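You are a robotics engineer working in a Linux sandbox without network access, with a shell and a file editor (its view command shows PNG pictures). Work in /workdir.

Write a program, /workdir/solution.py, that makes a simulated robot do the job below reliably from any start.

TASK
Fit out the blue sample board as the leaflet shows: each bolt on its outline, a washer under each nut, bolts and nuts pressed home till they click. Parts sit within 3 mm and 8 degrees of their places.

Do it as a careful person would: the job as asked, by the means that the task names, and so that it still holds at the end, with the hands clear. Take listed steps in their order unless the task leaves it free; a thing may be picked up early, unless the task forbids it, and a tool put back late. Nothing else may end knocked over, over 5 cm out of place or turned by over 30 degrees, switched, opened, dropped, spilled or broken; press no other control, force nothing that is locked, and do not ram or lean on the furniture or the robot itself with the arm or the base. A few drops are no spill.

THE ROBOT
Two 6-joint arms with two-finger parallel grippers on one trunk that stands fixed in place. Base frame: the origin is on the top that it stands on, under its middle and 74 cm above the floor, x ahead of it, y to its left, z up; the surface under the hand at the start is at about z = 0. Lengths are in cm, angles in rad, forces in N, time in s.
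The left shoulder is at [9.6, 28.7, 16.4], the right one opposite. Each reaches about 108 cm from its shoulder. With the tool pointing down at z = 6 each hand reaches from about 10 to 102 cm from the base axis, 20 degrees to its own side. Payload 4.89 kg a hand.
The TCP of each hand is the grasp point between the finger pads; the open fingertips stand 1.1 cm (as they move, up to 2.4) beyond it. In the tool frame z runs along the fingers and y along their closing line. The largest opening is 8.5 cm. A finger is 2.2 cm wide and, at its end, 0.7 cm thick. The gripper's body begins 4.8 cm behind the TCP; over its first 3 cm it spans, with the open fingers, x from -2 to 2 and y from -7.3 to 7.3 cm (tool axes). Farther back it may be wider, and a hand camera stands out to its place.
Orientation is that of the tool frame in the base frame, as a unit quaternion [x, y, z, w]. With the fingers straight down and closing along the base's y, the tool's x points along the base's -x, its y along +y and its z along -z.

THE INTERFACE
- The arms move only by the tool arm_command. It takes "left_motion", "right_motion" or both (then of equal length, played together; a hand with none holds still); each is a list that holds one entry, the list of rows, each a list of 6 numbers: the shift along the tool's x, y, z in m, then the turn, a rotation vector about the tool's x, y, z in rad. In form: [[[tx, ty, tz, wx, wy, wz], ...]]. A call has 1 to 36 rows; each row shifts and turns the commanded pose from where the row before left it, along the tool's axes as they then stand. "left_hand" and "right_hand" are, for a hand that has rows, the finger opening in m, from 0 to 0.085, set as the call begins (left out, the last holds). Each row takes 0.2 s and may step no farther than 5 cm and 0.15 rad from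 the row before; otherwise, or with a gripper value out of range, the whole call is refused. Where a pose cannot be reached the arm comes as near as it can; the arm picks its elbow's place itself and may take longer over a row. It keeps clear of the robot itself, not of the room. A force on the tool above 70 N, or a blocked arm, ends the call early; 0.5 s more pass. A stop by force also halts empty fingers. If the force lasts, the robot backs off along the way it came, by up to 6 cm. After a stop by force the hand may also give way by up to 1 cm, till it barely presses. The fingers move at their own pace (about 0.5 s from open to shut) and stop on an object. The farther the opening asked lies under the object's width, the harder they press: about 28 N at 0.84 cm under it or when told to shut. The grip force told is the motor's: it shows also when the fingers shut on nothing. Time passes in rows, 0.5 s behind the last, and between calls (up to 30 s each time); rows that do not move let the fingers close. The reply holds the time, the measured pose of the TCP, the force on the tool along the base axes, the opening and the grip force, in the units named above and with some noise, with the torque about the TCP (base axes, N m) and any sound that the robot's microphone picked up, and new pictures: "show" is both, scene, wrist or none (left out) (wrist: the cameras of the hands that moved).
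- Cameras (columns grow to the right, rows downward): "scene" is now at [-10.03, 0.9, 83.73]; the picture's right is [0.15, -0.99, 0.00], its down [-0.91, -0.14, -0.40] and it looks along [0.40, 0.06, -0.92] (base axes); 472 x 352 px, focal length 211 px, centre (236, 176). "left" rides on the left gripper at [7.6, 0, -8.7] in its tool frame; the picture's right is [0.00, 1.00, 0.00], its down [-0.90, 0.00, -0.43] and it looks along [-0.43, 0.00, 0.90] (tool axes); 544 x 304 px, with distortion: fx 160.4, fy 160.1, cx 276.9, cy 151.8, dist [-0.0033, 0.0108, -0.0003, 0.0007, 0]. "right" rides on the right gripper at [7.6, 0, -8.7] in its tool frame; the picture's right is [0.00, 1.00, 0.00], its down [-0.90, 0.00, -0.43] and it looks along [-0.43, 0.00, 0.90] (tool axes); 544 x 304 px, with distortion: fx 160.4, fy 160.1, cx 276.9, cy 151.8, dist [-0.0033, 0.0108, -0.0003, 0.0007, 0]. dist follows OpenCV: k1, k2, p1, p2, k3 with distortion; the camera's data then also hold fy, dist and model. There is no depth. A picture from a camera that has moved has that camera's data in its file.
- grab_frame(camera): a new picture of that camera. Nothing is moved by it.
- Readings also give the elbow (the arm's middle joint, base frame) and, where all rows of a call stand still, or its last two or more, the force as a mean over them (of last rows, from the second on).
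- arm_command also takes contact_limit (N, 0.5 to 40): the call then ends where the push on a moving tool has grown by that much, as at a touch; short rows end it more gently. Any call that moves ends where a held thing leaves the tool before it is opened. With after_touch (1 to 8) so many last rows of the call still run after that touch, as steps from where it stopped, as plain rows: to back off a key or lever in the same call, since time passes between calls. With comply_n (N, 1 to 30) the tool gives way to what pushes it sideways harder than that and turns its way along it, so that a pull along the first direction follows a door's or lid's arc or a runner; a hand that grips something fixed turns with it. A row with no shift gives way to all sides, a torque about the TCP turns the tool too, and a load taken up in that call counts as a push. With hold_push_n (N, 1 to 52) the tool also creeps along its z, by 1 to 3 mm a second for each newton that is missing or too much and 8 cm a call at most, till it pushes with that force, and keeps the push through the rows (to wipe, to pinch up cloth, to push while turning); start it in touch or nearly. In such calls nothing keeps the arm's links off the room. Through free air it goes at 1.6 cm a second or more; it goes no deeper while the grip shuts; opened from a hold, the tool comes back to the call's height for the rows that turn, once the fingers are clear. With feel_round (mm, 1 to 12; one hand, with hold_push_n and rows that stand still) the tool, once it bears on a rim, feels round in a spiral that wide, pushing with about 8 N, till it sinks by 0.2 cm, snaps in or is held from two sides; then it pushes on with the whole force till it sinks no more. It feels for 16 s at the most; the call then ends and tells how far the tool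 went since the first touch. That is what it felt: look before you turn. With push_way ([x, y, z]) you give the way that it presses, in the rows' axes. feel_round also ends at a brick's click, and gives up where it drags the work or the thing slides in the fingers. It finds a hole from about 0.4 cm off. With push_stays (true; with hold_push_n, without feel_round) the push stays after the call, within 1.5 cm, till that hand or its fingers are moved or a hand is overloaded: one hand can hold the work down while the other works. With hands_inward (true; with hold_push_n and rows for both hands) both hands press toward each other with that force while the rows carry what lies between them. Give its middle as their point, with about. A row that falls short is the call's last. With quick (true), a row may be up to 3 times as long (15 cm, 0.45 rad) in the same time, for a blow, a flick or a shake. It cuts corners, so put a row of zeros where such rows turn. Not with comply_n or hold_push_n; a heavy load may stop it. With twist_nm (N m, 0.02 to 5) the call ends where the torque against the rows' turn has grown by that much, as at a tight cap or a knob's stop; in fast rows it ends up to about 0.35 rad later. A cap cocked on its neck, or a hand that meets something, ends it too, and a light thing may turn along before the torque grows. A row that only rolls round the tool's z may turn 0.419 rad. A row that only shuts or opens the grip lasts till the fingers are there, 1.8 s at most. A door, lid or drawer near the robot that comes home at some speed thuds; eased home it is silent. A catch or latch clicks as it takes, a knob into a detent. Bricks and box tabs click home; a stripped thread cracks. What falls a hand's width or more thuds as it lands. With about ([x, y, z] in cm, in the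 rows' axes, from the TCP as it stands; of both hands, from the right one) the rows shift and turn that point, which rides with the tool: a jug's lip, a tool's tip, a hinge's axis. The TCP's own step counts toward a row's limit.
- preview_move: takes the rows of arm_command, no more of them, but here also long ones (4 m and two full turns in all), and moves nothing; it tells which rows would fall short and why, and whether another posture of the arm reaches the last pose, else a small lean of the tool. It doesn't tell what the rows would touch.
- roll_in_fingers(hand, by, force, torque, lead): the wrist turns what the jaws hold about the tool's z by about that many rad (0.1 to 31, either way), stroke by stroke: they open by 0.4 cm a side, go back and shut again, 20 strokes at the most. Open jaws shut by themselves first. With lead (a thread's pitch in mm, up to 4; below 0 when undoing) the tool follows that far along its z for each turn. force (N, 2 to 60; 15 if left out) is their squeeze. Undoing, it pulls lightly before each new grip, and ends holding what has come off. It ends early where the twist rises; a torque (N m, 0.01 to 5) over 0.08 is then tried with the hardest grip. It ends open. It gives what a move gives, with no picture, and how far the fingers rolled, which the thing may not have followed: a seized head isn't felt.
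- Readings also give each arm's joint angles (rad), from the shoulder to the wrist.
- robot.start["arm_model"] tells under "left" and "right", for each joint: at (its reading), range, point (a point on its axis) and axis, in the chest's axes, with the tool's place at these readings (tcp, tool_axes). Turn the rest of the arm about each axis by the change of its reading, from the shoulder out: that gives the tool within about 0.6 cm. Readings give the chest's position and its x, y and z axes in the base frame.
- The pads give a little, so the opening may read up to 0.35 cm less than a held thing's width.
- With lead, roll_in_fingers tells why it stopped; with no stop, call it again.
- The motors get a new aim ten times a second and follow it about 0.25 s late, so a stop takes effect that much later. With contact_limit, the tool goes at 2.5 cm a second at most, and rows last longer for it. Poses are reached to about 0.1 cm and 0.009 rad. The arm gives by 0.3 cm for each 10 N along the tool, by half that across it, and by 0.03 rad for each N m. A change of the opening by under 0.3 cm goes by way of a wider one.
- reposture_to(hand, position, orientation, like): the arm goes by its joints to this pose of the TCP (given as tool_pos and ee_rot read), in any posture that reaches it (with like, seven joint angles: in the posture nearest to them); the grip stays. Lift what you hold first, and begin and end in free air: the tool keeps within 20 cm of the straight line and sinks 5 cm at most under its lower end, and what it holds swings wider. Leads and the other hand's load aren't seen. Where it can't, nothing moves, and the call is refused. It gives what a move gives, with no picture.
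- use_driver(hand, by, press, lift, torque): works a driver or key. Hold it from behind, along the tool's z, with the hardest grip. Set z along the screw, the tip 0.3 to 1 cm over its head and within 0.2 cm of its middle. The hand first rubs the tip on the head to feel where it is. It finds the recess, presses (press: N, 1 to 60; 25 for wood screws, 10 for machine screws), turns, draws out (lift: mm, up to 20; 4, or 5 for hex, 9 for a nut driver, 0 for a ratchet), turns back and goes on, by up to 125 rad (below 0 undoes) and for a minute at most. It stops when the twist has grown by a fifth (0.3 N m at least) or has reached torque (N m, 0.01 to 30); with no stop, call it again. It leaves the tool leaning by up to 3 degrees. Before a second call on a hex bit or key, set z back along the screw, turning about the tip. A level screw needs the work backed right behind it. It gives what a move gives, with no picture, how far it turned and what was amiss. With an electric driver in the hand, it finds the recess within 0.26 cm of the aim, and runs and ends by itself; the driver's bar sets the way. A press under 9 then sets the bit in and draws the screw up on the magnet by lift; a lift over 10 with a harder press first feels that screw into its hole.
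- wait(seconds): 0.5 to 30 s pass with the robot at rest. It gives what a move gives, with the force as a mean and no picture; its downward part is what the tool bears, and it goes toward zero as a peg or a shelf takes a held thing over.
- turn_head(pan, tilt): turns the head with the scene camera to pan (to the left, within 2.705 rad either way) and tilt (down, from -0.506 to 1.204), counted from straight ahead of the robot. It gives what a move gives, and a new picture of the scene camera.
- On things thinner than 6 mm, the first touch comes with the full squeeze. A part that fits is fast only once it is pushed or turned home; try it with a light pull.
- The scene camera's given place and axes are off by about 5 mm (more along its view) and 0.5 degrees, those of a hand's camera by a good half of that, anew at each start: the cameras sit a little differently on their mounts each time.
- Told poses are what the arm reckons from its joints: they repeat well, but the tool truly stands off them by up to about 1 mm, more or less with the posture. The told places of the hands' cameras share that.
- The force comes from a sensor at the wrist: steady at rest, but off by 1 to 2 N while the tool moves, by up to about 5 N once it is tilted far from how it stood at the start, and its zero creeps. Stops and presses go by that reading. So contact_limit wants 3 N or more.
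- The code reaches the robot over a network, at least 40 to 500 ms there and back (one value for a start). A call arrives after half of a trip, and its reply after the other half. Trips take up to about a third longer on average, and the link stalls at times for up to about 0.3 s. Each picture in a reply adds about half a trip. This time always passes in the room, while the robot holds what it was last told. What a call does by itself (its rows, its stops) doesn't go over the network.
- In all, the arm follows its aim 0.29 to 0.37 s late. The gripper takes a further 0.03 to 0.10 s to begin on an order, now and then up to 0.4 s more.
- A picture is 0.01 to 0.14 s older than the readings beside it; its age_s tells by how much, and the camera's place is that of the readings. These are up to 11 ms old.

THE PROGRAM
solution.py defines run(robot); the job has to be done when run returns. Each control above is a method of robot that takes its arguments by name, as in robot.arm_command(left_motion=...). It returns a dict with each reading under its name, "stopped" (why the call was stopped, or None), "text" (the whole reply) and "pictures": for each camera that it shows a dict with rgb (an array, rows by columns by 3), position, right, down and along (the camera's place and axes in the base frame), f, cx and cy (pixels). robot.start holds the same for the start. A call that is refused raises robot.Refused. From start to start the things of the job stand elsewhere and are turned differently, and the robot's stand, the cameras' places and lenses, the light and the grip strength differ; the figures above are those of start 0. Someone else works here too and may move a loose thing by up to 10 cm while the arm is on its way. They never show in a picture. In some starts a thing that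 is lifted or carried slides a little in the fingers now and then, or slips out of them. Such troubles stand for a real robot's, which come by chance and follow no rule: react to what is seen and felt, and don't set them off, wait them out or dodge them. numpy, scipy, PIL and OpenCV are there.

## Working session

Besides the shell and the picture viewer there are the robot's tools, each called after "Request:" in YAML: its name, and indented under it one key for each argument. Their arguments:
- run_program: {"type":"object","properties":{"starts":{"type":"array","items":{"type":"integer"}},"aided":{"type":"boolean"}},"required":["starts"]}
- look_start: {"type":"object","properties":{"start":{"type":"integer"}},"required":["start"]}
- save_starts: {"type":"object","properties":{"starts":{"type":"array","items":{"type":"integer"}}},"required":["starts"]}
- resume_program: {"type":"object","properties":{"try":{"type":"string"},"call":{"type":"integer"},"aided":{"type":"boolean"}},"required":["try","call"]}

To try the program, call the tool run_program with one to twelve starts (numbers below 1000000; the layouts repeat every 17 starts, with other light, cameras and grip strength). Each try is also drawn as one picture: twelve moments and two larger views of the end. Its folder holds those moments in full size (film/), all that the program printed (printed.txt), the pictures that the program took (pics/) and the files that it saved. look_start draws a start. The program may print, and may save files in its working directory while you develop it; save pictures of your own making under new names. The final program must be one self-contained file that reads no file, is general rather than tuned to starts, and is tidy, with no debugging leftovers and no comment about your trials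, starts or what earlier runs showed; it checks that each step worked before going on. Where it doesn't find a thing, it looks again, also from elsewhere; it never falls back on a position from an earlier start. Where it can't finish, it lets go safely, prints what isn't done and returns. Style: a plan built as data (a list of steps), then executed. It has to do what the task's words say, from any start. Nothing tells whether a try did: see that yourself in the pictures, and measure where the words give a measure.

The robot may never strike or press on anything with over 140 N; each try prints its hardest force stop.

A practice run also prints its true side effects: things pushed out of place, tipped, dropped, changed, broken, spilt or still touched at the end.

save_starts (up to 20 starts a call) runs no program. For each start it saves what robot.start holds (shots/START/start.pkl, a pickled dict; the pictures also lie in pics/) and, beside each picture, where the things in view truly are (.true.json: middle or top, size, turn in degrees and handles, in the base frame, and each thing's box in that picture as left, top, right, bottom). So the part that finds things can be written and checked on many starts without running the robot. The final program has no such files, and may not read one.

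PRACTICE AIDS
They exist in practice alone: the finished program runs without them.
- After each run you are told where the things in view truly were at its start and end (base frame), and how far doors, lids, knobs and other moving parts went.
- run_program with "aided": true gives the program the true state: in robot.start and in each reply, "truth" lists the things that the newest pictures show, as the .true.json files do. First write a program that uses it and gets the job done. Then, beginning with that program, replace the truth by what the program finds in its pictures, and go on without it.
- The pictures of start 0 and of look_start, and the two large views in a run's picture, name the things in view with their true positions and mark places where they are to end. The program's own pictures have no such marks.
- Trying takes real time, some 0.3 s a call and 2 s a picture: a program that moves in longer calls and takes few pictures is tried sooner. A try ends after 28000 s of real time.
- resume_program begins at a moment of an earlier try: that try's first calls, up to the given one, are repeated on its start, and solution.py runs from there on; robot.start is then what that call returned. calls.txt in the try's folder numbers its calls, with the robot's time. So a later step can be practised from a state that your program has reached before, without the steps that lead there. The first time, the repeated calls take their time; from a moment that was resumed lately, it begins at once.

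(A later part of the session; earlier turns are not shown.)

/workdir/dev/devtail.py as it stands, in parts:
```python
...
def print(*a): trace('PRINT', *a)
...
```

```bash
cd /workdir && cat src/e_arm.py src/f_grasp.py
```

```text
# ---------------------------------------------------------------- moving an arm

WIDE_OPEN = 8.5
TRAVEL_Z = 11.5
PARK_Z = 36.0
ARM_OFFSET = 13.33
STIFFNESS = np.array([67.0, 67.0, 33.0])


class Setback(Exception):
    """A step did not work, and is to be begun again."""


class Arm:
    def __init__(self, robot, side):
        self.robot, self.side = robot, side
        self.sign = 1 if side == "left" else -1
        self.base = np.array([6.0, 42.0 * self.sign])
        self.mount = np.zeros(6)
        self.clicked = False
        self._note(robot.start)

    def _note(self, reply):
        self.position = np.array(reply[f"{self.side}_tool_pos"], float)
        self.axes = Rotation.from_quat(reply[f"{self.side}_ee_rot"]).as_matrix()
        self.force = np.array(reply[f"{self.side}_force"], float)
        self.opening = reply[f"{self.side}_opening"]
        for sound in re.findall(r"snap|click|pop", " ".join(re.findall(r"heard:.*", reply.get("text", "")))):
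            self.clicked = sound != "pop"

    @property
    def frame(self):
        return self.position, self.axes

    def polar(self, frame):
        """A frame as the arm's azimuth, reach and height, and the hand's spin, lean and roll."""
        offset = frame[0][:2] - self.base
        reach = np.sqrt(max(offset @ offset - ARM_OFFSET ** 2, 1.0))
        azimuth = np.arctan2(offset[1], offset[0]) + self.sign * np.arctan2(ARM_OFFSET, reach)
        yaw = 2 * np.arctan2(*Rotation.from_matrix(frame[1] @ FINGERS_DOWN).as_quat()[2:])
        roll, lean, _ = turn_between(pointing_down(yaw), frame[1])
        return np.array([azimuth, reach, frame[0][2], wrap(yaw - azimuth), lean, roll])

    def from_polar(self, azimuth, reach, z, spin=0.0, lean=0.0, roll=0.0):
        position = at_height(self.base, z) + turned(azimuth) @ (reach, -self.sign * ARM_OFFSET, 0)
        return position, pointing_down(azimuth + spin, lean, roll)

    def swing(self, start, goal):
        """Frames on a way round the arm's own base, on which the wrist doesn't wind up."""
        first = self.polar(start)
        change = self.polar(goal) - first
        count = int(max(abs(change[0]) / 0.25, abs(change[3]) / 0.8)) + 1
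        return [self.from_polar(*(first + change * k / count)) for k in range(1, count)] + [goal]

    def route(self, start, goal):
        """Frames on a way up, across and down, which gives the camera post between the arms a wide berth."""
        ends = [(at_height(position, max(position[2], TRAVEL_Z)), axes) for position, axes in (start, goal)]
        if norm(ends[0][0] - ends[1][0]) < 10 and norm(turn_between(start[1], goal[1])) < 0.7:
            return ends + [goal]
        clear = [(np.maximum(position, (20, -np.inf, 0)) if abs(position[1]) < 34 else position, axes)
                 for position, axes in ends]
        return [ends[0], clear[0]] + self.swing(*clear) + [ends[1], goal]

    def _rows(self, frames, step, turn):
        rows, (position, axes) = [], self.frame
        for target, target_axes in frames:
            shift, spin = target - position, turn_between(axes, target_axes)
            count = int(np.ceil(max(norm(shift) / step, norm(spin) / turn) - 1e-6))
            for _ in range(count):
                rows.append(np.append(shift @ axes / count / 100, spin / count).tolist())
                axes = axes @ rotation(spin / count)
            position = target
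        return rows

    def reaches(self, frames):
        reply = self.robot.preview_move(**{f"{self.side}_motion": [self._rows(frames, 100, 2.0)[:36] or [[0.0] * 6]]})
        return "would fall short" not in reply["text"]

    def move(self, *frames, opening=None, step=4.5, rest=0, **options):
        """Go through these frames, then rest for so many rows; gives the last reply."""
        rows = self._rows(frames, step, 0.145) + [[0.0] * 6] * rest or [[0.0] * 6]
        show = options.pop("show", "none")
        if opening is not None:
            options[f"{self.side}_hand"] = float(min(opening, WIDE_OPEN)) / 100
        while True:
            options[f"{self.side}_motion"], rows = [rows[:36]], rows[36:]
            reply = self.robot.arm_command(show="none" if rows else show, **options)
            self._note(reply)
            if reply["stopped"] or not rows:
                return reply

    def go(self, *frames, **options):
        """A move that has to arrive."""
        reply = self.move(*frames, **options)
        if reply["stopped"]:
            raise Setback(f"the {self.side} arm was stopped")
        if frames and (norm(self.position - frames[-1][0]) > 0.8 or norm(turn_between(self.axes, frames[-1][1])) > 0.1):
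            raise Setback(f"the {self.side} arm fell short")
        return reply

    def look(self, *frames, **options):
        picture = self.go(*frames, rest=2, show="wrist", **options)["pictures"][self.side]
        return View(picture, self.frame, self.opening, self.mount)

    def shift(self, by, **options):
        return self.move((self.position + by, self.axes), **options)

    def home_in(self, frame):
        for _ in range(3):
            self.go(frame, step=1.0, rest=1)
            if norm((self.position - frame[0])[:2]) < 0.03:
                break

    def park(self):
        above = at_height(self.position, PARK_Z), self.axes
        parked = self.from_polar(2.2 * self.sign, 36, PARK_Z)
        if norm(self.position - parked[0]) < 2:
            return
        if self.position[0] < 20:
            self.go(*self.route(self.frame, self.ready()))
        else:
            self.go(above, *self.swing(above, self.ready()))
        self.go(*self.swing(self.frame, parked))

    def ready(self):
        return self.from_polar(0.2 * self.sign, 34, PARK_Z)


# ---------------------------------------------------------------- choosing a grasp

# hold is the part's frame in the tool's axes; slack is how far short of its frame the grasp still holds.
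Grasp = namedtuple("Grasp", "frame opening hold slack cost")
CAMERA_BODY = grid([5, 10], [-2.5, 2.5], [-12, -7])


def clear_of_leaflet(frame, opening, leaflet):
    """Whether the hand keeps off the leaflet and whatever stands behind it."""
    points = placed(frame, np.vstack(hand_pieces(opening) + [CAMERA_BODY]))
    depth, across, z = ((points - at_height(leaflet, 0)) @ turned(leaflet[2])).T
    over_face = (z * LEAFLET_LEAN - depth * LEAFLET_HEIGHT) / np.hypot(LEAFLET_LEAN, LEAFLET_HEIGHT)
    gaps = np.minimum(np.maximum(over_face, np.abs(across) - LEAFLET_HALF_WIDTH), LEAFLET_DEPTH - depth)
    return bool(np.all(gaps > np.minimum(0.4 * z - 0.8, 1.2)))


def crowding(frame, opening, views):
    """The share of the room that the fingers need through which no view shows bare table."""
    y, z = opening / 2, fingertip(opening)
    points = placed(frame, np.array([(x, side * (y + out), z - up) for x in (-1.2, 0, 1.2) for side in (-1, 1)
                                     for out, up in ((0.2, 0.2), (0.9, 0.2), (1.5, 1.8), (3.0, 4.5))]))
    return 1 - np.any([view.shows_table(points) for view in views], 0).mean()


def grasps(part, pose):
    """Ways to take the part: as deep in the fingers as the table, and later the board, allow."""
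    size, (centre, axes) = part.size, frame_of(pose)
    leans, rolls, shifts, margins = (0, 0.2, -0.2, 0.4, -0.4, 0.6, -0.6), (0,), (0,), (1.1, 0.5)
    if part.kind == "bolt":
        turns, deepest, least = (0, np.pi), min(part.seat[2] - 0.3, 1.1), 0.25
        rolls, shifts = (0, 0.25, -0.25), np.array([0, -1, 1]) * (size.length - size.head - 5.7) / 2
    elif part.kind == "washer":
        turns, deepest, least = np.arange(12) * np.pi / 6, part.height / 2 + 0.35, -0.05
    else:
        turns, deepest, least = np.arange(6) * np.pi / 3, part.height / 2 - 0.15, 0.25 - part.height / 2
    middle = -0.03 * size.length if part.kind == "bolt" else 0.0
    for turn, lean, roll, shift, margin in product(turns, leans, rolls, shifts, margins):
        opening, relative = part.width + margin, pointing_down(turn, lean)
        tool = axes @ rotation([roll, 0, 0]) @ relative
        corner = 1.1 * abs(tool[2, 0]) + (opening / 2 + 0.7) * abs(tool[2, 1])
        depth = min((centre[2] - 0.1 - corner) / -tool[2, 2], (deepest - 1.1 * abs(np.sin(lean))) / np.cos(lean))
        slack = depth + 0.5 * abs(lean) - least
        if slack >= 0:
            beyond = fingertip(part.width) - depth
            position = centre + (middle + shift) * axes[:, 0] - beyond * tool[:, 2]
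            held = relative if part.kind == "bolt" else pointing_down(0, lean)
            hold = beyond * UP - (middle + shift) * held[0], held.T
            cost = 5 * abs(lean) + 5 * abs(roll) + 0.4 * (shift != 0) - 0.6 * margin
            yield Grasp((position, tool), opening, hold, slack, cost)


def seat_turns(part):
    """The turns about the upright in which the part may be set, those first that keep the fingers off the bolts."""
    return (0,) if part.kind == "bolt" else np.radians([0, 180, 60, -60, 120, -120])


def seat_frame(part, board, hold, turn):
    """Where the tool is when the part that it holds sits in its place."""
    axes = turned(board[3] + np.pi / 2 + turn) @ hold[1].T
    return from_board(board, part.seat) - axes @ hold[0], axes
```

```bash
cd /workdir && cat src/g_job.py dev/devtail.py dev/build.py dev/load.py dev/calls.py dev/rep.py
```

```text
# ---------------------------------------------------------------- the job

TABLE = ((-3, 63), (-56, 69))
SUPPORTS = {"bolt": (0.0, 1.7), "washer": (2.6, 0.0), "nut": (0.0,)}
GOOD_FIT = 0.45


def hover(frame):
    return at_height(frame[0], TRAVEL_Z), frame[1]


class Job:
    def __init__(self, robot):
        self.robot = robot
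        self.arms = {side: Arm(robot, side) for side in ("left", "right")}
        self.arm = None
        self.board = self.leaflet = self.overview = None
        self.views = []
        self.emptied = []
        self.ruled_out = []
        self.blocked = []
        self.fitted = set()

    def use(self, arm):
        """Bring this arm over the table, and the other one out of its way."""
        if arm is not self.arm:
            if self.arm:
                self.arm.park()
            self.arm = arm
            arm.go(*arm.swing(arm.frame, arm.ready()), opening=WIDE_OPEN)
        return arm

    def allows(self, frame, opening):
        """A quick test of a frame against the arm's range and the leaflet."""
        azimuth, reach, _, spin = self.arm.polar((frame[0] - 20 * frame[1][:, 2], frame[1]))[:4]
        return 8 < reach < 85 and abs(spin) < 2.95 and clear_of_leaflet(frame, opening, self.leaflet)

    def look_from(self, frame, opening=WIDE_OPEN):
        """A view from this frame; None if the hand can't go there."""
        way = self.arm.route(self.arm.frame, frame)
        if clear_of_leaflet(frame, opening or self.arm.opening, self.leaflet) and self.arm.reaches(way):
            return self.arm.look(*way, opening=opening)
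        return None

    # ------------------------------------------------------------ getting to know the table

    def look_over_table(self):
        self.park()
        self.overview = View(self.robot.turn_head(pan=0.0, tilt=1.15)["pictures"]["scene"])
        self.leaflet, self.board = find_leaflet(self.overview), spot_board(self.overview)
        trace('   leaflet', self.leaflet, 'board', self.board)  #dev
        if self.board is None:
            raise Setback("the board is not in sight")

    def calibrate_camera(self, side):
        arm = self.use(self.arms[side])
        x, y = np.clip(self.board[0], 25, self.leaflet[0] - 8), self.board[1]
        azimuth = arm.polar((np.array([x, y, 0]), FINGERS_DOWN))[0]
        stations = ((5, -2.3), (-5, -0.8), (5, 0.8), (-5, 2.3))
        views = [self.look_from((np.array([x, y + aside, TRAVEL_Z]), pointing_down(azimuth + spin)))
                 for aside, spin in stations]
        views = [view for view in views if view]
        result = calibrate(views) if len(views) > 2 else None
        if result is None:
            self.look_over_table()
            raise Setback("the views of the board don't agree")
        arm.mount, self.board = result
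        self.views += views
        keep('mount', side, arm.mount)  #dev

    def survey(self, side):
        arm = self.use(self.arms[side])
        stations = ((12, 14, 12, -2.8, 0), (27, 36, 16, 0, 0.4), (42, 50, 16, 0, 0.2), (44, 24, 16, 0, 0))
        for x, y, z, yaw, lean in stations:
            view = self.look_from((np.array([x, arm.sign * y, z], float), pointing_down(arm.sign * yaw, lean)))
            if view:
                self.views.append(view)

    # ------------------------------------------------------------ finding a part

    def may_lie_at(self, part, pose):
        if (np.abs(to_board(self.board, pose[:3])[:2]) - BOARD_HALF).max() < 0:
            return False
        depth, across, _ = (pose[:3] - self.leaflet) @ turned(self.leaflet[2])
        return (norm(pose[:2]) > 4.5 and all(norm(pose[:2] - arm.base) > 7.5 for arm in self.arms.values())
                and depth < (0.5 if abs(across) < LEAFLET_HALF_WIDTH - 0.5 else LEAFLET_DEPTH)
                and all(norm(pose[:2] - spot[:2]) > 1 for other, spot in self.ruled_out if other == part))

    def search(self, part, views, area, emptied=()):
        """The likeliest pose of the part in these views, or None; a place where another size fits better counts less."""
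        def allowed(pose):
            return self.may_lie_at(part, pose) and all(
                footprint(other, (pose[:3] - spot[:3]) @ turned(spot[3])) > 0.4 for other, spot in emptied)

        fits = [settle(part, pose, views) for pose in likely_poses(part, views, area, SUPPORTS[part.kind], allowed, 6)]
        rivals = [Part(part.kind, part.column + step) for step in (-1, 1) if 0 <= part.column + step < len(SIZES)]
        best, found = 0.0, None
        for score, pose in sorted(fits, key=lambda fit: -fit[0]):
            if score > max(best, GOOD_FIT - 0.05):
                rival = max((settle(other, pose, views)[0] for other in rivals if other not in self.fitted), default=0)
                trace(f'      candidate {score:.2f} rival {rival:.2f}', pose)  #dev
                score -= 2 * max(rival - score, 0)
                if score > best:
                    best, found = score, pose
        return found

    def locate(self, part):
        """A rough pose from the views at hand, or else from new ones."""
        for side in (None, self.arm.side, "left" if self.arm.side == "right" else "right"):
            if side == self.arm.side:
                self.views, self.emptied, self.ruled_out = [], [], []
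            if side:
                self.survey(side)
            pose = self.search(part, self.views, TABLE, self.emptied) if self.views else None
            if pose is not None:
                return pose
        raise Setback("it is not in sight")

    def choose_grasp(self, part, pose, views):
        """The best grasp with which the arm at work can both take the part and set it, and its turn on the board."""
        arm, options = self.arm, []
        for grasp in grasps(part, pose):
            if self.allows(grasp.frame, grasp.opening):
                repeats = sum(norm(grasp.frame[0] - other.frame[0]) < 0.3 and grasp.opening >= other.opening
                              and norm(turn_between(grasp.frame[1], other.frame[1])) < 0.15 for other in self.blocked)
                near = norm((arm.position - pose[:3])[:2]) < 12
                turning = norm(turn_between(arm.axes, grasp.frame[1])) if near else abs(arm.polar(grasp.frame)[3])
                options.append((grasp.cost + 4 * crowding(grasp.frame, grasp.opening, views) + 0.2 * turning
                                + 3 * repeats, grasp))
        out_of_reach = []
        for cost, grasp in sorted(options, key=lambda option: option[0]):
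            if any(np.allclose(grasp.frame[1], axes) for axes in out_of_reach):
                continue
            way = arm.route(arm.frame, grasp.frame)
            if arm.reaches(way) and self.choose_turn(part, grasp.hold) is not None:
                trace('      grasp', round(cost, 2), arm.polar(grasp.frame), grasp.opening, grasp.hold[0], len(out_of_reach))  #dev
                return grasp
            out_of_reach.append(grasp.frame[1])
        return None

    def choose_turn(self, part, hold):
        arm = self.arm
        frames = {turn: seat_frame(part, self.board, hold, turn) for turn in seat_turns(part)}
        for turn in sorted(frames, key=lambda turn: 5 * abs(np.sin(turn)) + abs(arm.polar(frames[turn])[3])):
            if self.allows(frames[turn], part.width + 1) and arm.reaches(arm.route(arm.frame, frames[turn])):
                return turn
        return None

    def approach(self, part, pose):
        """Bring a hand over the part and look at it closely; gives its pose and the views."""
        for arm in sorted(self.arms.values(), key=lambda arm: norm(pose[:2] - arm.base) - 25 * (arm is self.arm)):
            self.use(arm)
            grasp = self.choose_grasp(part, pose, self.views)
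            if grasp:
                break
        else:
            self.ruled_out.append((part, pose))
            raise Setback("neither hand reaches it")
        position, axes = hover(grasp.frame)
        asides = (self.look_from((at_height(position + axes @ aside, TRAVEL_Z), axes))
                  for aside in ((-6, 3, 0), (-6, -3, 0), (0, 6, 0), (0, -6, 0), (5, 0, 0)))
        views = [next(filter(None, asides), None), self.look_from((position, axes), grasp.opening + 1)]
        views = [view for view in views if view]
        for reach in (2, 14):
            found = self.search(part, views, [(value - reach, value + reach) for value in pose[:2]]) if views else None
            if found is not None:
                return found, views
        self.ruled_out.append((part, pose))
        raise Setback("it isn't where it was seen")

    # ------------------------------------------------------------ taking and setting a part

    def pick(self, part):
        """Take the part; gives its frame in the tool's axes."""
        pose = self.locate(part)
        for _ in range(3):
            guess, (pose, views) = pose, self.approach(part, pose)
            if norm(pose[:2] - guess[:2]) < 2.5:
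                break
        arm, grasp = self.arm, self.choose_grasp(part, pose, views)
        if grasp is None:
            raise Setback("there is no room to take it")
        standoff = part.height + 1.3
        views.append(arm.look(*arm.route(arm.frame, raised(grasp.frame, standoff)), opening=grasp.opening + 0.6))
        keep('pick', part, pose, len(views))  #dev
        _, exact = fit_part(part, pose, views, 0.4 * np.array(SPREADS[part.kind]))
        score = fit_part(part, exact, views[-1:], (0.03, 0.03, 0, 0, 0))[0]
        trace(f'      exact {score:.2f}', exact, truth_error(part, exact))  #dev
        if score < GOOD_FIT - 0.1:
            raise Setback("it has moved")
        grasp = min((other for other in grasps(part, exact) if other.opening == grasp.opening), key=lambda other:
                    norm(other.hold[0] - grasp.hold[0]) + 5 * norm(turn_between(other.frame[1], grasp.frame[1])))
        arm.go(raised(grasp.frame, standoff - 0.5), opening=grasp.opening)
        arm.home_in(raised(grasp.frame, standoff - 0.8))
        if arm.move(grasp.frame, step=0.3, contact_limit=5)["stopped"]:
            arm.shift(0.05 * UP)
        miss = arm.position - grasp.frame[0]
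        if miss[2] > grasp.slack + 0.1 or norm(miss[:2]) > 0.4:
            self.blocked.append(grasp)
            raise Setback("the fingers don't get down beside it")
        hold = grasp.hold[0] - miss @ arm.axes * (1, 0, 1), grasp.hold[1]
        arm.look(opening=0.0)
        arm.move(rest=2)
        keep('grip', part, hold)  #dev
        trace('      grip', arm.opening, 'miss', miss, 'F', arm.force)  #dev
        if not self.holds(part):
            self.ruled_out.append((part, exact))
            raise Setback(f"the fingers closed to {arm.opening} cm")
        self.emptied += [(part, exact), (part, guess)]
        return hold

    def holds(self, part):
        return -0.05 * part.width - 0.07 < self.arm.opening - part.width < 0.08

    def find_board(self, view):
        """Bring the board's pose up to date: it is loose, and may have been moved."""
        board = track_board(view, self.board)
        if board is None:
            high = self.arm.look(raised(hover(self.arm.frame), 5))
            guess = spot_board(high)
            board = None if guess is None else track_board(high, guess)
        if board is None:
            raise Setback("the board is not in sight")
        self.board = board

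    def place(self, part, hold):
        arm = self.arm
        turn = self.choose_turn(part, hold)
        if turn is None:
            raise Setback("its place is out of reach")
        standoff = part.size.thread + 0.9 if part.kind == "bolt" else part.size.washer_high + part.size.nut_high + 1.0
        self.find_board(arm.look(*arm.route(arm.frame, hover(seat_frame(part, self.board, hold, turn)))))
        keep('hover', part, hold, self.board)  #dev
        seat = seat_frame(part, self.board, hold, turn)
        self.find_board(arm.look(hover(seat), raised(seat, standoff), step=2.0))
        keep('over', part, hold, self.board)  #dev
        seat = seat_frame(part, self.board, hold, turn)
        arm.home_in(raised(seat, standoff - 0.3))
        trace('      over', truth_seat(part), 'F', arm.force)  #dev
        free, arm.clicked = arm.force, False
        arm.move(raised(seat, -0.2), step=0.15, contact_limit=4)
        trace('      in', arm.position - seat[0], 'F', arm.force - free)  #dev
        allowance = 0.45 if part.kind == "washer" else 0.0
        if part.kind != "bolt" and arm.position[2] - seat[0][2] > allowance + 0.35:
            arm.move(rest=3, hold_push_n=8, feel_round=5, push_way=(-UP @ arm.axes).tolist())
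            trace('      felt', arm.position - seat[0], 'F', arm.force - free)  #dev
        if part.kind != "washer":
            self.press(free)
        if not self.holds(part) or arm.position[2] - seat[0][2] > allowance + 0.5:
            raise Setback("it didn't go home")
        arm.move(opening=part.width + 0.7, rest=3)
        arm.look(hover(arm.frame))
        keep('done', part, self.board)  #dev
        trace('      done', arm.clicked, truth_seat(part))  #dev

    def press(self, free):
        """Push down step by step, giving way sideways, till the part clicks; then ease off without pulling."""
        arm = self.arm
        for _ in range(14):
            load = arm.force - free
            trace('      press', arm.position, load, arm.clicked)  #dev
            if arm.clicked or load[2] > 30:
                break
            arm.shift(np.append(np.clip(0.7 * load[:2] / STIFFNESS[:2], -0.1, 0.1), -0.15), rest=2)
        arm.shift(0.7 * (arm.force - free - 6 * UP) / STIFFNESS, rest=2)
        trace('      eased', arm.force - free, arm.clicked)  #dev

    def fit(self, part):
        self.place(part, self.pick(part))
        self.fitted.add(part)

    def let_go(self):
        """Open the hand where it is and lift it clear."""
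        arm = self.arm
        if arm and arm.position[2] < TRAVEL_Z - 0.5:
            arm.move(opening=arm.opening + 0.7, rest=3)
            arm.move(hover(arm.frame))

    def park(self):
        for arm in self.arms.values():
            arm.park()
        self.arm = None


# ---------------------------------------------------------------- the plan

Step = namedtuple("Step", "title action arguments")
PLAN = [
    Step("look over the table", Job.look_over_table, ()),
    Step("calibrate the right camera", Job.calibrate_camera, ("right",)),
    Step("survey the right side", Job.survey, ("right",)),
    Step("calibrate the left camera", Job.calibrate_camera, ("left",)),
    Step("survey the left side", Job.survey, ("left",)),
    *(Step(f"fit the {Part(kind, column)}", Job.fit, (Part(kind, column),))
      for kind in ("bolt", "washer", "nut") for column in reversed(range(len(SIZES)))),
    Step("move the hands clear", Job.park, ()),
]
ATTEMPTS = 3


def run(robot):
    job = Job(robot)
    for step in PLAN:
        trace(step.title)  #dev
        for _ in range(ATTEMPTS):
            try:
                step.action(job, *step.arguments)
                break
            except Setback as setback:
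                print(f"{step.title}: {setback}")
                job.let_go()
        else:
            print(f"Not done: {step.title}")


# ---- dev logging
import pickle as _pk, builtins as _b, traceback as _tb
np.set_printoptions(suppress=True, linewidth=200, precision=2, legacy='1.25')
_out = None; _log = None; _TRUTH = {}; _N = [0, 0.0]
_NAMES = ['ten', 'twelve', 'sixteen', 'twenty', 'twenty-four']
def trace(*a): _b.print(f'{_N[0]:4d}', *a, file=_out, flush=True)
def print(*a): trace('PRINT', *a)
def keep(tag, *a): _pk.dump((tag, [tuple(x) if isinstance(x, Part) else x for x in a]), _log); _log.flush()
def _true(part): return _TRUTH.get(f'size {_NAMES[part.column]} {part.kind}')
def truth_error(part, pose):
    t = _true(part)
    if not t: return ''
    per = {'bolt': 2 * np.pi, 'nut': np.pi / 3, 'washer': 1e-9}[part.kind]
    return f"TRUE err {(pose[:3] - t['centre']) @ turned(pose[3])} yaw {np.degrees(wrap(pose[3] - np.radians(t['yaw'] + 90), per)):.0f} tilt {t['tilt']}"
def truth_seat(part):
    t, b = _true(part), _TRUTH.get('blue sample board')
    if not t or not b: return ''
    return f"TRUE seat {to_board(np.array([*b['centre'][:2], BOARD_TOP, np.radians(b['yaw'])]), t['centre']) - part.seat} yaw {t['yaw'] - b['yaw']} tilt {t['tilt']}"
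class _Proxy:
    def __init__(s, robot): s._r = robot; s.start = robot.start; s.Refused = robot.Refused
    def __getattr__(s, name):
        def call(**kw):
            d = getattr(s._r, name)(**kw); _N[0] += 1
            for t in d.get('truth') or []: _TRUTH[t['name']] = t
            extra = [l[:150] for l in d['text'].split('\n') if not l.startswith(('left_', 'right_', 'chest', 'head ', 'time', 'left joints', 'right joints')) and 'changed by as much' not in l]
            if extra and (name != 'preview_move' or 'would fall' in d['text']): trace('         >', name[:7], extra)
            _pk.dump(('call', (_N[0], name, kw, dict(d))), _log); _log.flush()
            return d
        return call
_run = run
def run(robot):
    global _out, _log
    _out = open('out.txt', 'w'); _log = open('log.pkl', 'wb')
    try: _run(_Proxy(robot))
    except Exception: trace(_tb.format_exc()); raise
import sys,glob,re
s=''.join(open(f).read() for f in sorted(glob.glob('/workdir/src/[a-y]_*.py')))
if 'final' in sys.argv: s=''.join(l for l in s.splitlines(True) if not l.rstrip().endswith('#dev'))
else:
    for extra in sys.argv[1:]: s+='\n'+open(extra).read()
    s+=open('/workdir/dev/devtail.py').read()
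s=re.sub(r'\n+(# -{64} )',r'\n\n\n\1',s)
compile(s,'s','exec'); open('/workdir/solution.py','w').write(s); print(len(s.splitlines()),'lines')
import glob,pickle,sys,time
def trace(*a):
    if VERBOSE: print(*a)
VERBOSE=True
for f in sorted(glob.glob('/workdir/src/[a-y]_*.py')): exec(compile(open(f).read(),f,'exec'))
np.set_printoptions(suppress=True,linewidth=200,precision=3,legacy='1.25')
NAMES=['ten','twelve','sixteen','twenty','twenty-four']
def mkview(d,h=None,mount=np.zeros(6)):
    if h is None: h=[k for k in d['pictures'] if k!='scene'][0]
    if h=='scene': return View(d['pictures'][h])
    return View(d['pictures'][h],(np.array(d[h+'_tool_pos']),Rotation.from_quat(d[h+'_ee_rot']).as_matrix()),d[h+'_opening'],mount)
def tname(p): return f'size {NAMES[p.column]} {p.kind}'
def keep(*a): pass
def readlog(run):
    f=open(run+'/log.pkl','rb'); out=[]
    while True:
        try: out.append(pickle.load(f))
        except Exception: return out
def events(run):
    """yield (tag,args,pics,truth,mounts,n): pics = list of (reply, side) so far"""
    pics=[]; T={}; M={'left':np.zeros(6),'right':np.zeros(6)}; n=0
    for tag,x in readlog(run):
        if tag=='call':
            n,d=x[0],x[3]
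            for t in d.get('truth') or []: T[t['name']]=t
            for h in d.get('pictures',{}):
                if h!='scene': d['n']=n; pics.append((d,h))
        elif tag=='mount': M[x[0]]=x[1]
        else: yield tag,x,[(d,h,M[h]) for d,h in pics],dict(T),n
def tile(v,pts,size=200,pad=8,tint=False,text=''):
    px=v.project(pts); c=(px.max(0)+px.min(0))/2; r=np.ptp(px,axis=0).max()*.5+pad; k=size/2/r
    A=np.array([[-k,0,size/2+k*c[0]],[0,-k,size/2+k*c[1]]])
    im=cv2.warpAffine(v.rgb,A,(size,size),flags=cv2.INTER_CUBIC).clip(0,255).astype(np.uint8)[...,::-1].copy()
    if tint: im=cv2.applyColorMap(np.clip((cv2.warpAffine(v.layers,A,(size,size))[...,0]+.1)/.7*255,0,255).astype(np.uint8),cv2.COLORMAP_JET)
    for q in -(px-c)*k+size/2: cv2.circle(im,tuple(q.round().astype(int)),1,(0,0,0) if tint else (0,0,255),-1)
    cv2.putText(im,text,(3,12),0,.45,(0,255,255),1)
    return im
def sheet(ims,cols):
    while len(ims)%cols: ims.append(ims[0]*0)
    cv2.imwrite('/workdir/v/a.png',np.vstack([np.hstack(ims[i:i+cols]) for i in range(0,len(ims),cols)]))
exec(open('/workdir/dev/load.py').read())
run=glob.glob(f'/workdir/runs/{sys.argv[1]}')[0]; L=readlog(run)
for rng in sys.argv[2:]:
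  a,b=map(int,rng.split('-')); print('--')
  for tag,x in L:
    if tag=='call' and a<=x[0]<=b and x[1]!='preview_move':
        n,name,kw,d=x; h='left' if 'left_motion' in kw else 'right'; rows=np.array(kw.get(h+'_motion',[[[0]*6]])[0])
        ex=[l[:90] for l in d['text'].split('\n') if l.startswith(('heard','stopped','the ')) or 'reach' in l]
        print(n,h[0],len(rows),np.round(rows.sum(0)[:3]*100,2),{k.replace(h+'_','')[:5]:(round(v,4) if isinstance(v,float) else v) for k,v in kw.items() if 'motion' not in k and v!='none' and k!='push_way'},'p',d[h+'_tool_pos'],'F',d[h+'_force'],'T',d[h+'_wrist_torque'],'o',d[h+'_opening'],d[h+'_grasp_force'],[e.replace('the force on the tool changed by as much as was asked','touch')[:60] for e in ex] or '')
import sys,glob,re
pat=sys.argv[2]; keys=sys.argv[3].split(',')
for run in sorted(glob.glob(f'/workdir/runs/{sys.argv[1]}')):
    cur=None; out={}
    for l in open(run+'/out.txt'):
        m=re.match(r'\s*(\d+) fit the (.*)',l)
        if m: cur=m[2]; out[cur]=m[1]+' '; continue
        if not cur: continue
        t=re.sub(r'\s+',' ',l[4:]).strip().replace('[ ','[').replace(' ]',']')
        if 'heard' in t and 'heard' in keys: out[cur]+='<'+re.search(r"heard: ([^']*)",t)[1]+'> '
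        elif any(t.startswith(k) for k in keys):
            t=re.sub(r'(exact \S+) \[.*?\] TRUE err',r'\1',t); t=re.sub(r' F \[.*','',t).replace('TRUE seat ','')
            out[cur]+=t+' | '
    for k,v in out.items():
        if re.search(pat,k): print(run.split('start')[1],k,v)
```

View /workdir/start0/pics/000_scene.png

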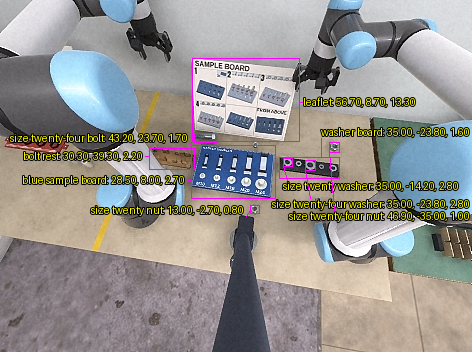

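```bash
cd /workdir && ls shots shots/0 shots/0/pics runs | head -80; python3 - <<'E'
import pickle,json
d=pickle.load(open('shots/0/start.pkl','rb'))
print(json.dumps(d['arm_model'])[:3000])
print([k for k in d])
E
cat dev/t9.py
```

```text
runs:
002_start2
003_start0
004_start2
005_start18
005_start19
005_start21
005_start22
005_start23
005_start28
005_start32
005_start33
006_start3
007_start3
008_start0
008_start1
008_start2
008_start4
008_start5
008_start6
008_start7
008_start8
008_start9
009_start2
010_start7

shots:
0
1
10
11
12
13
14
15
16
2
3
4
5
6
7
8
9

shots/0:
pics
start.pkl

shots/0/pics:
000_left.json
000_left.png
000_left.true.json
000_right.json
000_right.png
000_right.true.json
000_scene.json
000_scene.png
000_scene.true.json
{"left": {"at": [-0.26128, 0.01606, 0.0, 1.69611, 1.71269, 1.57062, -0.26215], "range": [[-2.96706, 2.96706], [-1.65806, 1.95477], [0.0, 0.0], [0.03491, 2.86234], [-1.15192, 4.76475], [-2.96706, 2.96706], [-3.05433, 3.05433]], "point": [[6.0, 42.0, 0.0], [9.56, 28.67, 0.0], [9.56, 28.67, 0.0], [6.84, 41.5, 42.5], [44.33, 51.52, 36.97], [47.61, 39.25, 36.97], [57.28, 41.84, 26.98]], "axis": [[0.0, 0.0, -1.0], [-0.2583, 0.9661, 0.0], [0.0, 0.0, 0.0], [-0.2583, 0.9661, 0.0], [0.2583, -0.9661, 0.0], [0.9661, 0.2583, 0.0005], [-0.0005, 0.0001, 1.0]], "slides": [false, false, false, false, false, false, false], "tcp": [57.29, 41.84, 12.77], "tool_axes": [[-1.0, 0.0009, -0.0005], [0.0009, 1.0, -0.0001], [0.0005, -0.0001, -1.0]]}, "right": {"at": [0.24086, 0.09809, 0.0, 1.70519, 1.80432, 1.5701, 0.23824], "range": [[-2.96706, 2.96706], [-1.65806, 1.95477], [0.0, 0.0], [0.03491, 2.86234], [-1.15192, 4.76475], [-2.96706, 2.96706], [-3.05433, 3.05433]], "point": [[6.0, -42.0, 0.0], [2.71, -28.6, 0.0], [2.71, -28.6, 0.0], [9.88, -40.33, 42.3],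 [46.92, -31.23, 33.26], [43.89, -18.89, 33.26], [53.61, -16.5, 23.27]], "axis": [[0.0, 0.0, 1.0], [-0.2386, 0.9711, 0.0], [0.0, 0.0, 0.0], [-0.2386, 0.9711, 0.0], [0.2386, -0.9711, 0.0], [-0.9711, -0.2386, -0.0009], [0.0008, 0.0008, -1.0]], "slides": [false, false, false, false, false, false, false], "tcp": [53.62, -16.49, 9.07], "tool_axes": [[-1.0, -0.0027, -0.0008], [-0.0027, 1.0, 0.0008], [0.0008, 0.0008, -1.0]]}}
['stopped', 'text', 'time', 'left_tool_pos', 'left_ee_rot', 'left_force', 'left_wrist_torque', 'left_opening', 'left_grasp_force', 'left_joint angles', 'left_elbow', 'right_tool_pos', 'right_ee_rot', 'right_force', 'right_wrist_torque', 'right_opening', 'right_grasp_force', 'right_joint angles', 'right_elbow', 'chest position', 'chest axes', 'head pan, tilt', 'pictures', 'arm_model']
exec(open('load.py').read())
M=pickle.load(open('mounts.pkl','rb'))
SUP={'bolt':(0,1.7),'washer':(2.6,),'nut':(0,)}
E={k:[] for k in SUP}
for run in sorted(glob.glob('../runs/005*/log.pkl'))[int(sys.argv[1]):int(sys.argv[2])]:
    L=dict(pickle.load(open(run,'rb'))); T=pickle.load(open(run.replace('log','truth'),'rb')); print(run); t0=time.time()
    V=[mkview(d,None,M[run,t[0]][0]) for t,d in L.items() if t[1]=='s' or t[1:] in ('c0','c2')]
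    board=M[run,'r'][1]; gone=[]
    ok=lambda p:(np.abs(to_board(board,p[:3])[:2])-BOARD_HALF).max()>0 and min(norm(p[:2]-(6,42)),norm(p[:2]-(6,-42)))>7.5 and norm(p[:2])>4.5 and all(footprint(g,(p[:3]-q[:3])@turned(q[3]))>.5 for g,q in gone)
    for kind in SUP:
      line=''
      for c in range(5)[::-1]:
        p=Part(kind,c); t=T.get(tname(p))
        if t is None: print(p,'no truth'); continue
        C=likely_poses(p,V,((-3,62),(-54,68)),SUP[kind],ok,6)
        F=[settle(p,q,V) for q in C]
        good=[k for k,f in enumerate(F) if norm(f[1][:2]-t['centre'][:2])<1.5]
        bad=max([f for k,f in enumerate(F) if k not in good],key=lambda f:f[0],default=(0,0))
        if not good: print('  ',p,'MISSED',t['centre'],bad); continue
        s,q=max([F[k] for k in good],key=lambda f:f[0]); gone.append((p,q))
        dy=np.degrees(wrap(q[3]-np.radians(t['yaw']+90),{'bolt':2*np.pi,'nut':np.pi/3,'washer':1e-9}[kind]))
        E[kind].append([*(q[:3]-t['centre']),dy])
        line+=f' | r{good[0]} {s:.2f}/{bad[0]:.2f}'+(f' !!{np.round(bad[1][:3],1)}' if bad[0]>s-.03 else '')+(f' yaw{dy:.0f}' if abs(dy)>8 else '')
      print('  ',kind,line)
for k,e in E.items(): print(k,np.median(e,0),np.std(e,0),np.abs(e).max(0))
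```

```bash
cd /workdir && ls runs/008_start0 runs/008_start0/film | head -40; sed -n 1,70p runs/008_start1/out.txt | cut -c1-220
```

```text
runs/008_start0:
calls.txt
film
film.png
log.pkl
out.txt
pics
printed.txt
solution.py

runs/008_start0/film:
00_0s.png
01_23s.png
02_66s.png
03_99s.png
04_126s.png
05_182s.png
06_232s.png
07_331s.png
08_409s.png
09_507s.png
10_695s.png
11_742s.png
   0 look over the table
   5       spot 0.7 [33.5  13.5   2.07  4.67]
   5    leaflet [53.2  13.7   0.02] board [33.5  13.5   2.07  4.67]
   5 calibrate the right camera
  14       spot 0.58 [33.5  12.5   2.07  4.67]
  14       calib [-0.14  0.14 -0.18 -0.    0.    0.   33.48 12.65  4.66] [(349, 0.1), (442, 0.08), (293, 0.1), (389, 0.1)]
  14 survey the right side
  22 calibrate the left camera
  33       spot 0.62 [33.5  12.5   2.07  4.67]
  33       calib [ 0.25  0.22  0.36  0.   -0.    0.   33.47 12.62  4.65] [(336, 0.14), (333, 0.16), (412, 0.14), (416, 0.15)]
  33 survey the left side
  42 fit the M24 bolt
  42    TRUTH {'name': 'size twenty-four bolt', 'centre': [28.3, 58.8, 1.7], 'size': [3.6, 10.5, 4.2], 'yaw': -168.0, 'tilt': 6, 'foot_top_z': [-0.9, 4.3]}
  44       grasp 0.19 [ 1.19 25.54  2.96  0.59  0.    0.  ] 3.5 [ 1.96 -0.    1.26] 0
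  48       candidate 0.55 rival 0.49 [28.39 58.78  1.48  4.87  0.05]
  50       grasp 0.59 [ 1.11 23.89  2.67  0.62 -0.05 -0.  ] 3.5 [-1.33  0.    1.26] 0
  51       exact 0.46 [28.36 58.8   1.53  4.88  0.1 ] TRUE err [ 0.01  0.06 -0.17] yaw -2 tilt 6
  58       grip 2.37 miss [ 0.03 -0.05 -0.03] F [-0.1 -0.1 -0.1]
  61       board [33.49 12.61  2.06  4.65] 228 0.99 0.86
  62       board [33.47 12.63  2.08  4.65] 202 1.0 0.85
  65       over TRUE seat [ 0.12 -0.21  3.23] yaw -1.0 tilt 0 F [-0.5  0.8 -4.2]
  66          > arm_com ['heard: snap']
  66       in [ 0.03  0.03 -0.14] F [ 0.  -0.3  1.4]
  66       press [38.    0.25  5.48] [ 0.  -0.3  1.4] True
  67       eased [-0.2 -0.1  0.4] True
  69       done True TRUE seat [ 0.01 -0.11  0.03] yaw -1.0 tilt 0
  69 fit the M20 bolt
  69    TRUTH {'name': 'size twenty bolt', 'centre': [38.0, 34.7, 3.1], 'size': [3.0, 9.2, 3.5], 'yaw': -85.0, 'tilt': 4, 'foot_top_z': [1.3, 4.9]}
  71       grasp 1.86 [ 0.19 29.7   4.38 -0.11  0.    0.  ] 3.1 [-0.28  0.    1.28] 0
  75       candidate 0.66 rival 0.47 [38.05 34.53  2.98  0.09  0.01]
  77       grasp 2.34 [ 0.19 29.81  4.26 -0.1   0.01 -0.  ] 3.1 [-0.28  0.    1.28] 0
  78       exact 0.67 [38.03 34.54  2.96  0.09  0.  ] TRUE err [ 0.02 -0.17 -0.14] yaw -0 tilt 4
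  85       grip 2.72 miss [-0.03  0.05  0.05] F [-1.   0.   0.2]
  85 PRINT fit the M20 bolt: the fingers closed to 2.72 cm
  89    TRUTH {'name': 'size twenty bolt', 'centre': [38.0, 34.7, 3.1], 'size': [3.0, 9.2, 3.5], 'yaw': -85.0, 'tilt': 4, 'foot_top_z': [1.2, 4.9]}
  91       grasp 1.84 [ 0.19 29.7   4.38 -0.11  0.    0.  ] 3.1 [-0.28  0.    1.28] 0
  95       candidate 0.63 rival 0.50 [38.03 34.51  2.94  0.09  0.01]
  97       grasp 2.34 [ 0.19 29.8   4.23 -0.1   0.01  0.  ] 3.1 [-0.28  0.    1.28] 0
  98       exact 0.67 [38.01 34.54  2.95  0.08  0.01] TRUE err [ 0.   -0.16 -0.15] yaw -0 tilt 4
 105       grip 2.72 miss [-0.01  0.03 -0.06] F [ 0.1  1.  -0.1]
 105 PRINT fit the M20 bolt: the fingers closed to 2.72 cm
 109    TRUTH {'name': 'size twenty bolt', 'centre': [38.0, 34.7, 3.1], 'size': [3.0, 9.2, 3.5], 'yaw': -85.0, 'tilt': 4, 'foot_top_z': [1.2, 4.9]}
 111       grasp 1.84 [ 0.19 29.7   4.38 -0.11  0.    0.  ] 3.1 [-0.28  0.    1.28] 0
 115       candidate 0.65 rival 0.47 [38.04 34.54  2.95  0.09  0.01]
 117       grasp 2.34 [ 0.19 29.81  4.23 -0.1   0.01  0.  ] 3.1 [-0.28  0.    1.28] 0
 118       exact 0.64 [38.03 34.55  2.95  0.09  0.  ] TRUE err [ 0.02 -0.15 -0.15] yaw 0 tilt 4
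 125       grip 2.72 miss [-0.02 -0.01 -0.07] F [ 0.6  0.3 -0.2]
 125 PRINT fit the M20 bolt: the fingers closed to 2.72 cm
 127 PRINT Not done: fit the M20 bolt
 127 fit the M16 bolt
 129    TRUTH {'name': 'size sixteen bolt', 'centre': [36.2, 60.5, 1.0], 'size': [2.4, 8.0, 2.8], 'yaw': -160.0, 'tilt': 30, 'foot_top_z': [-1.0, 3.1]}
 131       grasp 0.43 [ 0.96 33.01  2.49  0.96  0.    0.  ] 2.7 [ 0.89 -0.    1.49] 0
 135       candidate 0.62 rival 0.52 [36.23 60.56  0.78  5.09  0.02]
 137       grasp 0.58 [ 0.96 33.04  2.53  0.99 -0.02 -0.  ] 2.7 [ 0.89 -0.    1.73] 0
 138       exact 0.50 [36.21 60.55  0.83  5.12  0.05] TRUE err [-0.04  0.03 -0.17] yaw 3 tilt 30
 145       grip 1.52 miss [-0.03  0.04 -0.03] F [-1.  -0.2 -0.1]
 148       board [33.45 12.63  2.09  4.65] 282 0.99 0.78
 149       board [33.46 12.61  2.09  4.65] 218 1.0 0.78
 152       over TRUE seat [ 0.15 -0.    2.42] yaw -1.0 tilt 30 F [ 0.  0. -2.]
 153       in [ 0.06 -0.01  0.44] F [-1.2  1.3  0.9]
 153       press [35.2  12.79  5.82] [-1.2  1.3  0.9] False
 154       press [35.19 12.8   5.69] [-0.6  1.2  0.9] False
 155       press [35.11 12.82  5.53] [-0.5  0.7  1.4] False
 156       press [35.09 12.82  5.39] [-0.7 -0.2  0.5] False
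 157       press [35.1  12.81  5.26] [-1.3 -0.1  0.8] False
 158          > arm_com ['heard: snap']
 158       press [35.12 12.82  5.25] [0.2 0.5 3.8] True
 159       eased [-0.8  1.4  7.1] True
 160          > arm_com ['heard: pop']
 161       done False TRUE seat [ 0.06 -0.11  0.02] yaw 0.0 tilt 34
```

View /workdir/runs/008_start0/film.png

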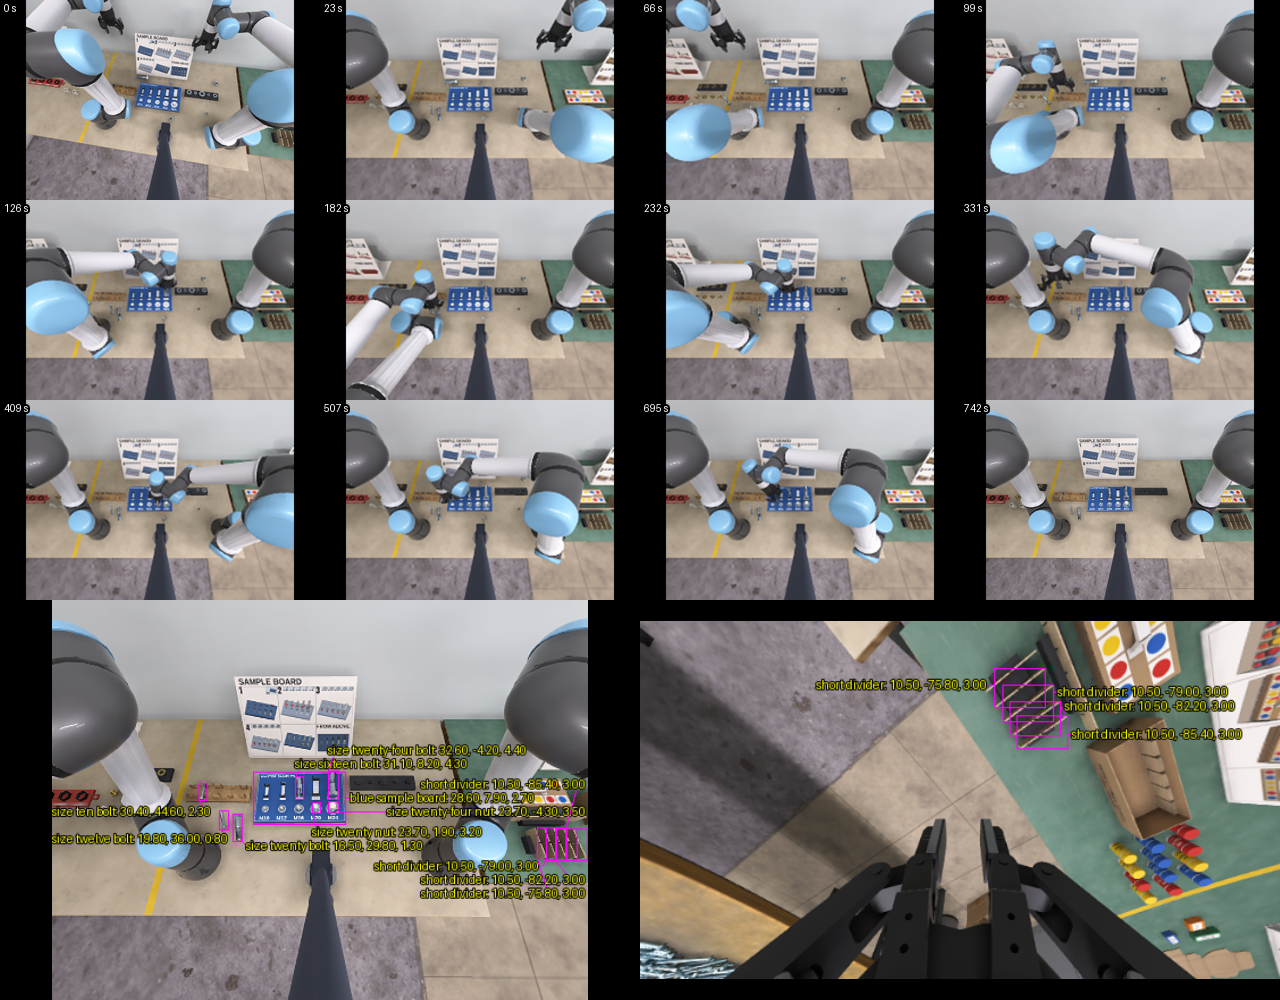

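```bash
cd /workdir && python3 - <<'E'
import json,glob
for s in range(17):
    T={}
    for f in glob.glob(f'shots/{s}/pics/*.true.json'):
        d=json.load(open(f))
        for t in (d if isinstance(d,list) else d.get('things',d)): T[t['name']]=t
    def sh(n): return n.replace('size ','').replace('twenty-four','24').replace('twenty','20').replace('sixteen','16').replace('twelve','12').replace('ten','10').replace(' bolt','b').replace(' nut','n').replace('blue sample board','BOARD').replace('washer board','WB')
    print(s,' '.join(f"{sh(n)}({t['centre'][0]:.0f},{t['centre'][1]:.0f}"+(f",{t['yaw']:.0f}°" if 'board' in n or 'rest' in n else '')+")" for n,t in sorted(T.items()) if not n.endswith('washer')))
E
grep -h "would fall\|blocked\|stopped" runs/008*/out.txt | sed 's/^ *[0-9]* *//' | cut -c1-260 | sed 's/[0-9.]\+/N/g' | sort | uniq -c | sort -rn | head -20
```

```text
0 BOARD(28,8,-90°) bolt rest(30,39,-91°) leaflet(57,9) 16n(43,0) 20n(13,-3) 24b(43,24) 24n(47,-35) WB(38,70,-90°)
1 BOARD(34,13,-93°) leaflet(61,13) 16n(48,-2) 10b(37,50) 10n(53,-12) 12b(45,43) 20b(38,35) 20n(12,-8) 24b(28,59) 24n(28,-8)
2 BOARD(21,4,94°) bolt rest(31,35,-92°) leaflet(56,3) 16b(29,51) 10b(31,40) 10n(43,-26) 12b(42,36) 20b(38,7) 20n(1,-30) 24b(21,29) 24n(22,-25) WB(35,-30,-83°)
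3 BOARD(34,3,-90°) leaflet(61,3) 16b(41,47) 16n(56,-24) 10b(36,40) 10n(47,-23) 12b(30,22) 20b(46,31) 20n(15,-4) 24n(17,-19) WB(37,-32,-79°)
4 BOARD(22,-11,-80°) 16b(47,9) 16n(39,-7) 10b(41,34) 10n(48,-29) 12b(24,23) 12n(27,-36) 20b(26,15) 20n(29,-41) 24b(39,43) 24n(45,-7)
5 BOARD(25,2,-4°) bolt rest(35,35,-94°) leaflet(60,0) 16b(34,50) 16n(48,-42) 10b(35,40) 12b(27,39) 20b(22,26) 20n(48,-28) 24b(44,22) 24n(26,-34) WB(37,-30,-77°)
6 BOARD(39,14,-88°) bolt rest(36,44,-86°) leaflet(61,13) 16b(42,56) 10b(36,50) 10n(41,-42) 12b(47,40) 20b(21,44) 20n(19,-16) 24b(31,59) WB(41,-19,-84°)
7 BOARD(37,8,-95°) leaflet(60,8) 16b(40,54) 16n(47,-40) 10b(36,45) 10n(28,-40) 12b(44,32) 20n(34,-40) 24b(21,37) 24n(10,-23) WB(43,-25,-80°)
8 BOARD(32,2,-91°) bolt rest(34,35,-92°) leaflet(60,-1) 16b(45,49) 10b(34,40) 12b(46,18) 20b(24,35) 20n(58,-30) 24b(47,36) 24n(19,-37) WB(37,-31,-83°)
9 BOARD(34,3,-90°) leaflet(61,3) pivotn(47,49) 10b(35,40) 12b(48,45) 12n(48,-48) 20b(47,23) 20n(32,-18) 24b(47,32) 24n(17,-2) WB(46,-32,-94°)
10 BOARD(25,3,-3°) bolt rest(36,36,-86°) leaflet(58,-8) 16b(24,29) 10b(36,41) 12b(46,31) 20n(30,-23) 24b(36,36) 24n(46,-42) WB(44,66,-90°)
11 BOARD(21,3,81°) leaflet(61,3) 16b(42,18) 10b(35,40) 12b(40,31) 12n(36,-3) 20b(25,32) 20n(49,-27) 24b(47,40) 24n(26,-39) WB(39,-31,-90°)
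12 BOARD(20,8,-90°) bolt rest(34,43,-81°) leaflet(55,-1) 16n(55,-29) 10b(34,49) 12b(42,45) 20b(36,34) 20n(43,-43) 24b(22,41) 24n(23,-18) WB(39,-18,-89°)
13 BOARD(32,3,-89°) leaflet(61,3) 10b(36,40) 10n(50,-48) 12b(43,44) 12n(46,-4) 20b(25,26) 20n(12,-21) 24b(24,37) 24n(29,-27) WB(39,-29,-87°)
14 BOARD(28,-1,-92°) bolt rest(32,30,-89°) leaflet(56,-2) 16b(42,34) 10b(32,35) 12b(16,25) 12n(42,-14) 20b(12,1) 20n(22,-25) 24b(22,45) WB(35,-35,-88°)
15 BOARD(34,13,-90°) bolt rest(36,45,-90°) leaflet(57,18) 16b(34,63) 16n(39,-40) 10b(36,50) 20n(28,-16) 24b(48,47) 24n(13,5) WB(38,-18,-75°)
16 BOARD(30,2,-89°) leaflet(54,-0) 16b(36,48) 16n(13,-23) 10b(30,40) 12b(20,37) 12n(46,-26) 20b(40,27) 20n(48,-33) 24b(20,30) 24n(10,-8) WB(34,-33,-95°)
    163 > preview ["right hand would fall short: row N (row N: the arm would meet the robot's body; short by N cm and N rad; no clear posture reaches the last pose fr"]
     64 > preview ["left hand would fall short: row N, N (row N: the arm would meet the robot's body; short by N cm and N rad; no clear posture reaches the last pos"]
     42 > preview ["right hand would fall short: row N, N (row N: the arm would meet the robot's body; short by N cm and N rad; no clear posture reaches the last pose"]
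     42 > preview ["left hand would fall short: row N (row N: the arm would meet the robot's body; short by N cm and N rad; no clear posture reaches the last pose fro"]
     22 > preview ["right hand would fall short: row N, N (row N: the arm would meet the robot's body; short by N cm and N rad; no clear posture reaches the last po"]
     15 > preview ["right hand would fall short: row N, N, N (row N: the arm would meet the robot's body; short by N cm and N rad; no clear posture reaches the last"]
     14 > preview ["right hand would fall short: row N, N (row N: the arm would meet the robot's body; short by N cm and N rad; no clear posture reaches the last pos"]
     13 > preview ["right hand would fall short: row N (row N: the arm would meet the robot's body; short by N cm and N rad; another posture of the arm reaches the la"]
     12 > preview ['right hand would fall short: row N, N (row N: the arm would meet the other arm; short by N cm and N rad; no clear posture reaches the last pose ']
     11 > preview ["right hand would fall short: row N, N, N, N (row N: the arm would meet the robot's body; short by N cm and N rad; no clear posture reaches the l"]
     10 > preview ["left hand would fall short: row N, N, N, N, N (row N: the arm would meet the robot's body; short by N cm and N rad; no clear posture reaches the"]
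      9 > preview ['right hand would fall short: row N, N (row N: the arm would meet the other arm; short by N cm and N rad; another posture of the arm reaches the ']
      9 > preview ["left hand would fall short: row N, N, N, N, N, N (row N: the arm would meet the robot's body; short by N cm and N rad; no clear posture reaches "]
      6 > preview ["right hand would fall short: row N, N, N, N, N (row N: the arm would meet the robot's body; short by N cm and N rad; no clear posture reaches th"]
      6 > preview ["right hand would fall short: row N, N (row N: the arm would meet the robot's body; short by N cm and N rad; another posture of the arm reaches the"]
      6 > preview ["left hand would fall short: row N, N (row N: the arm would meet the robot's body; short by N cm and N rad; no clear posture reaches the last pose"]
      6 > preview ["left hand would fall short: row N (row N: the arm would meet the robot's body; short by N cm and N rad; no clear posture reaches the last pose f"]
      5 PRINT fit the MN bolt: the left arm was stopped
      5 > preview ["right hand would fall short: row N, N (row N: the arm would meet the robot's body; short by N cm and N rad; another posture of the arm reaches t"]
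      5 > preview ["left hand would fall short: row N, N, N, N (row N: the arm would meet the robot's body; short by N cm and N rad; no clear posture reaches the la"]
```

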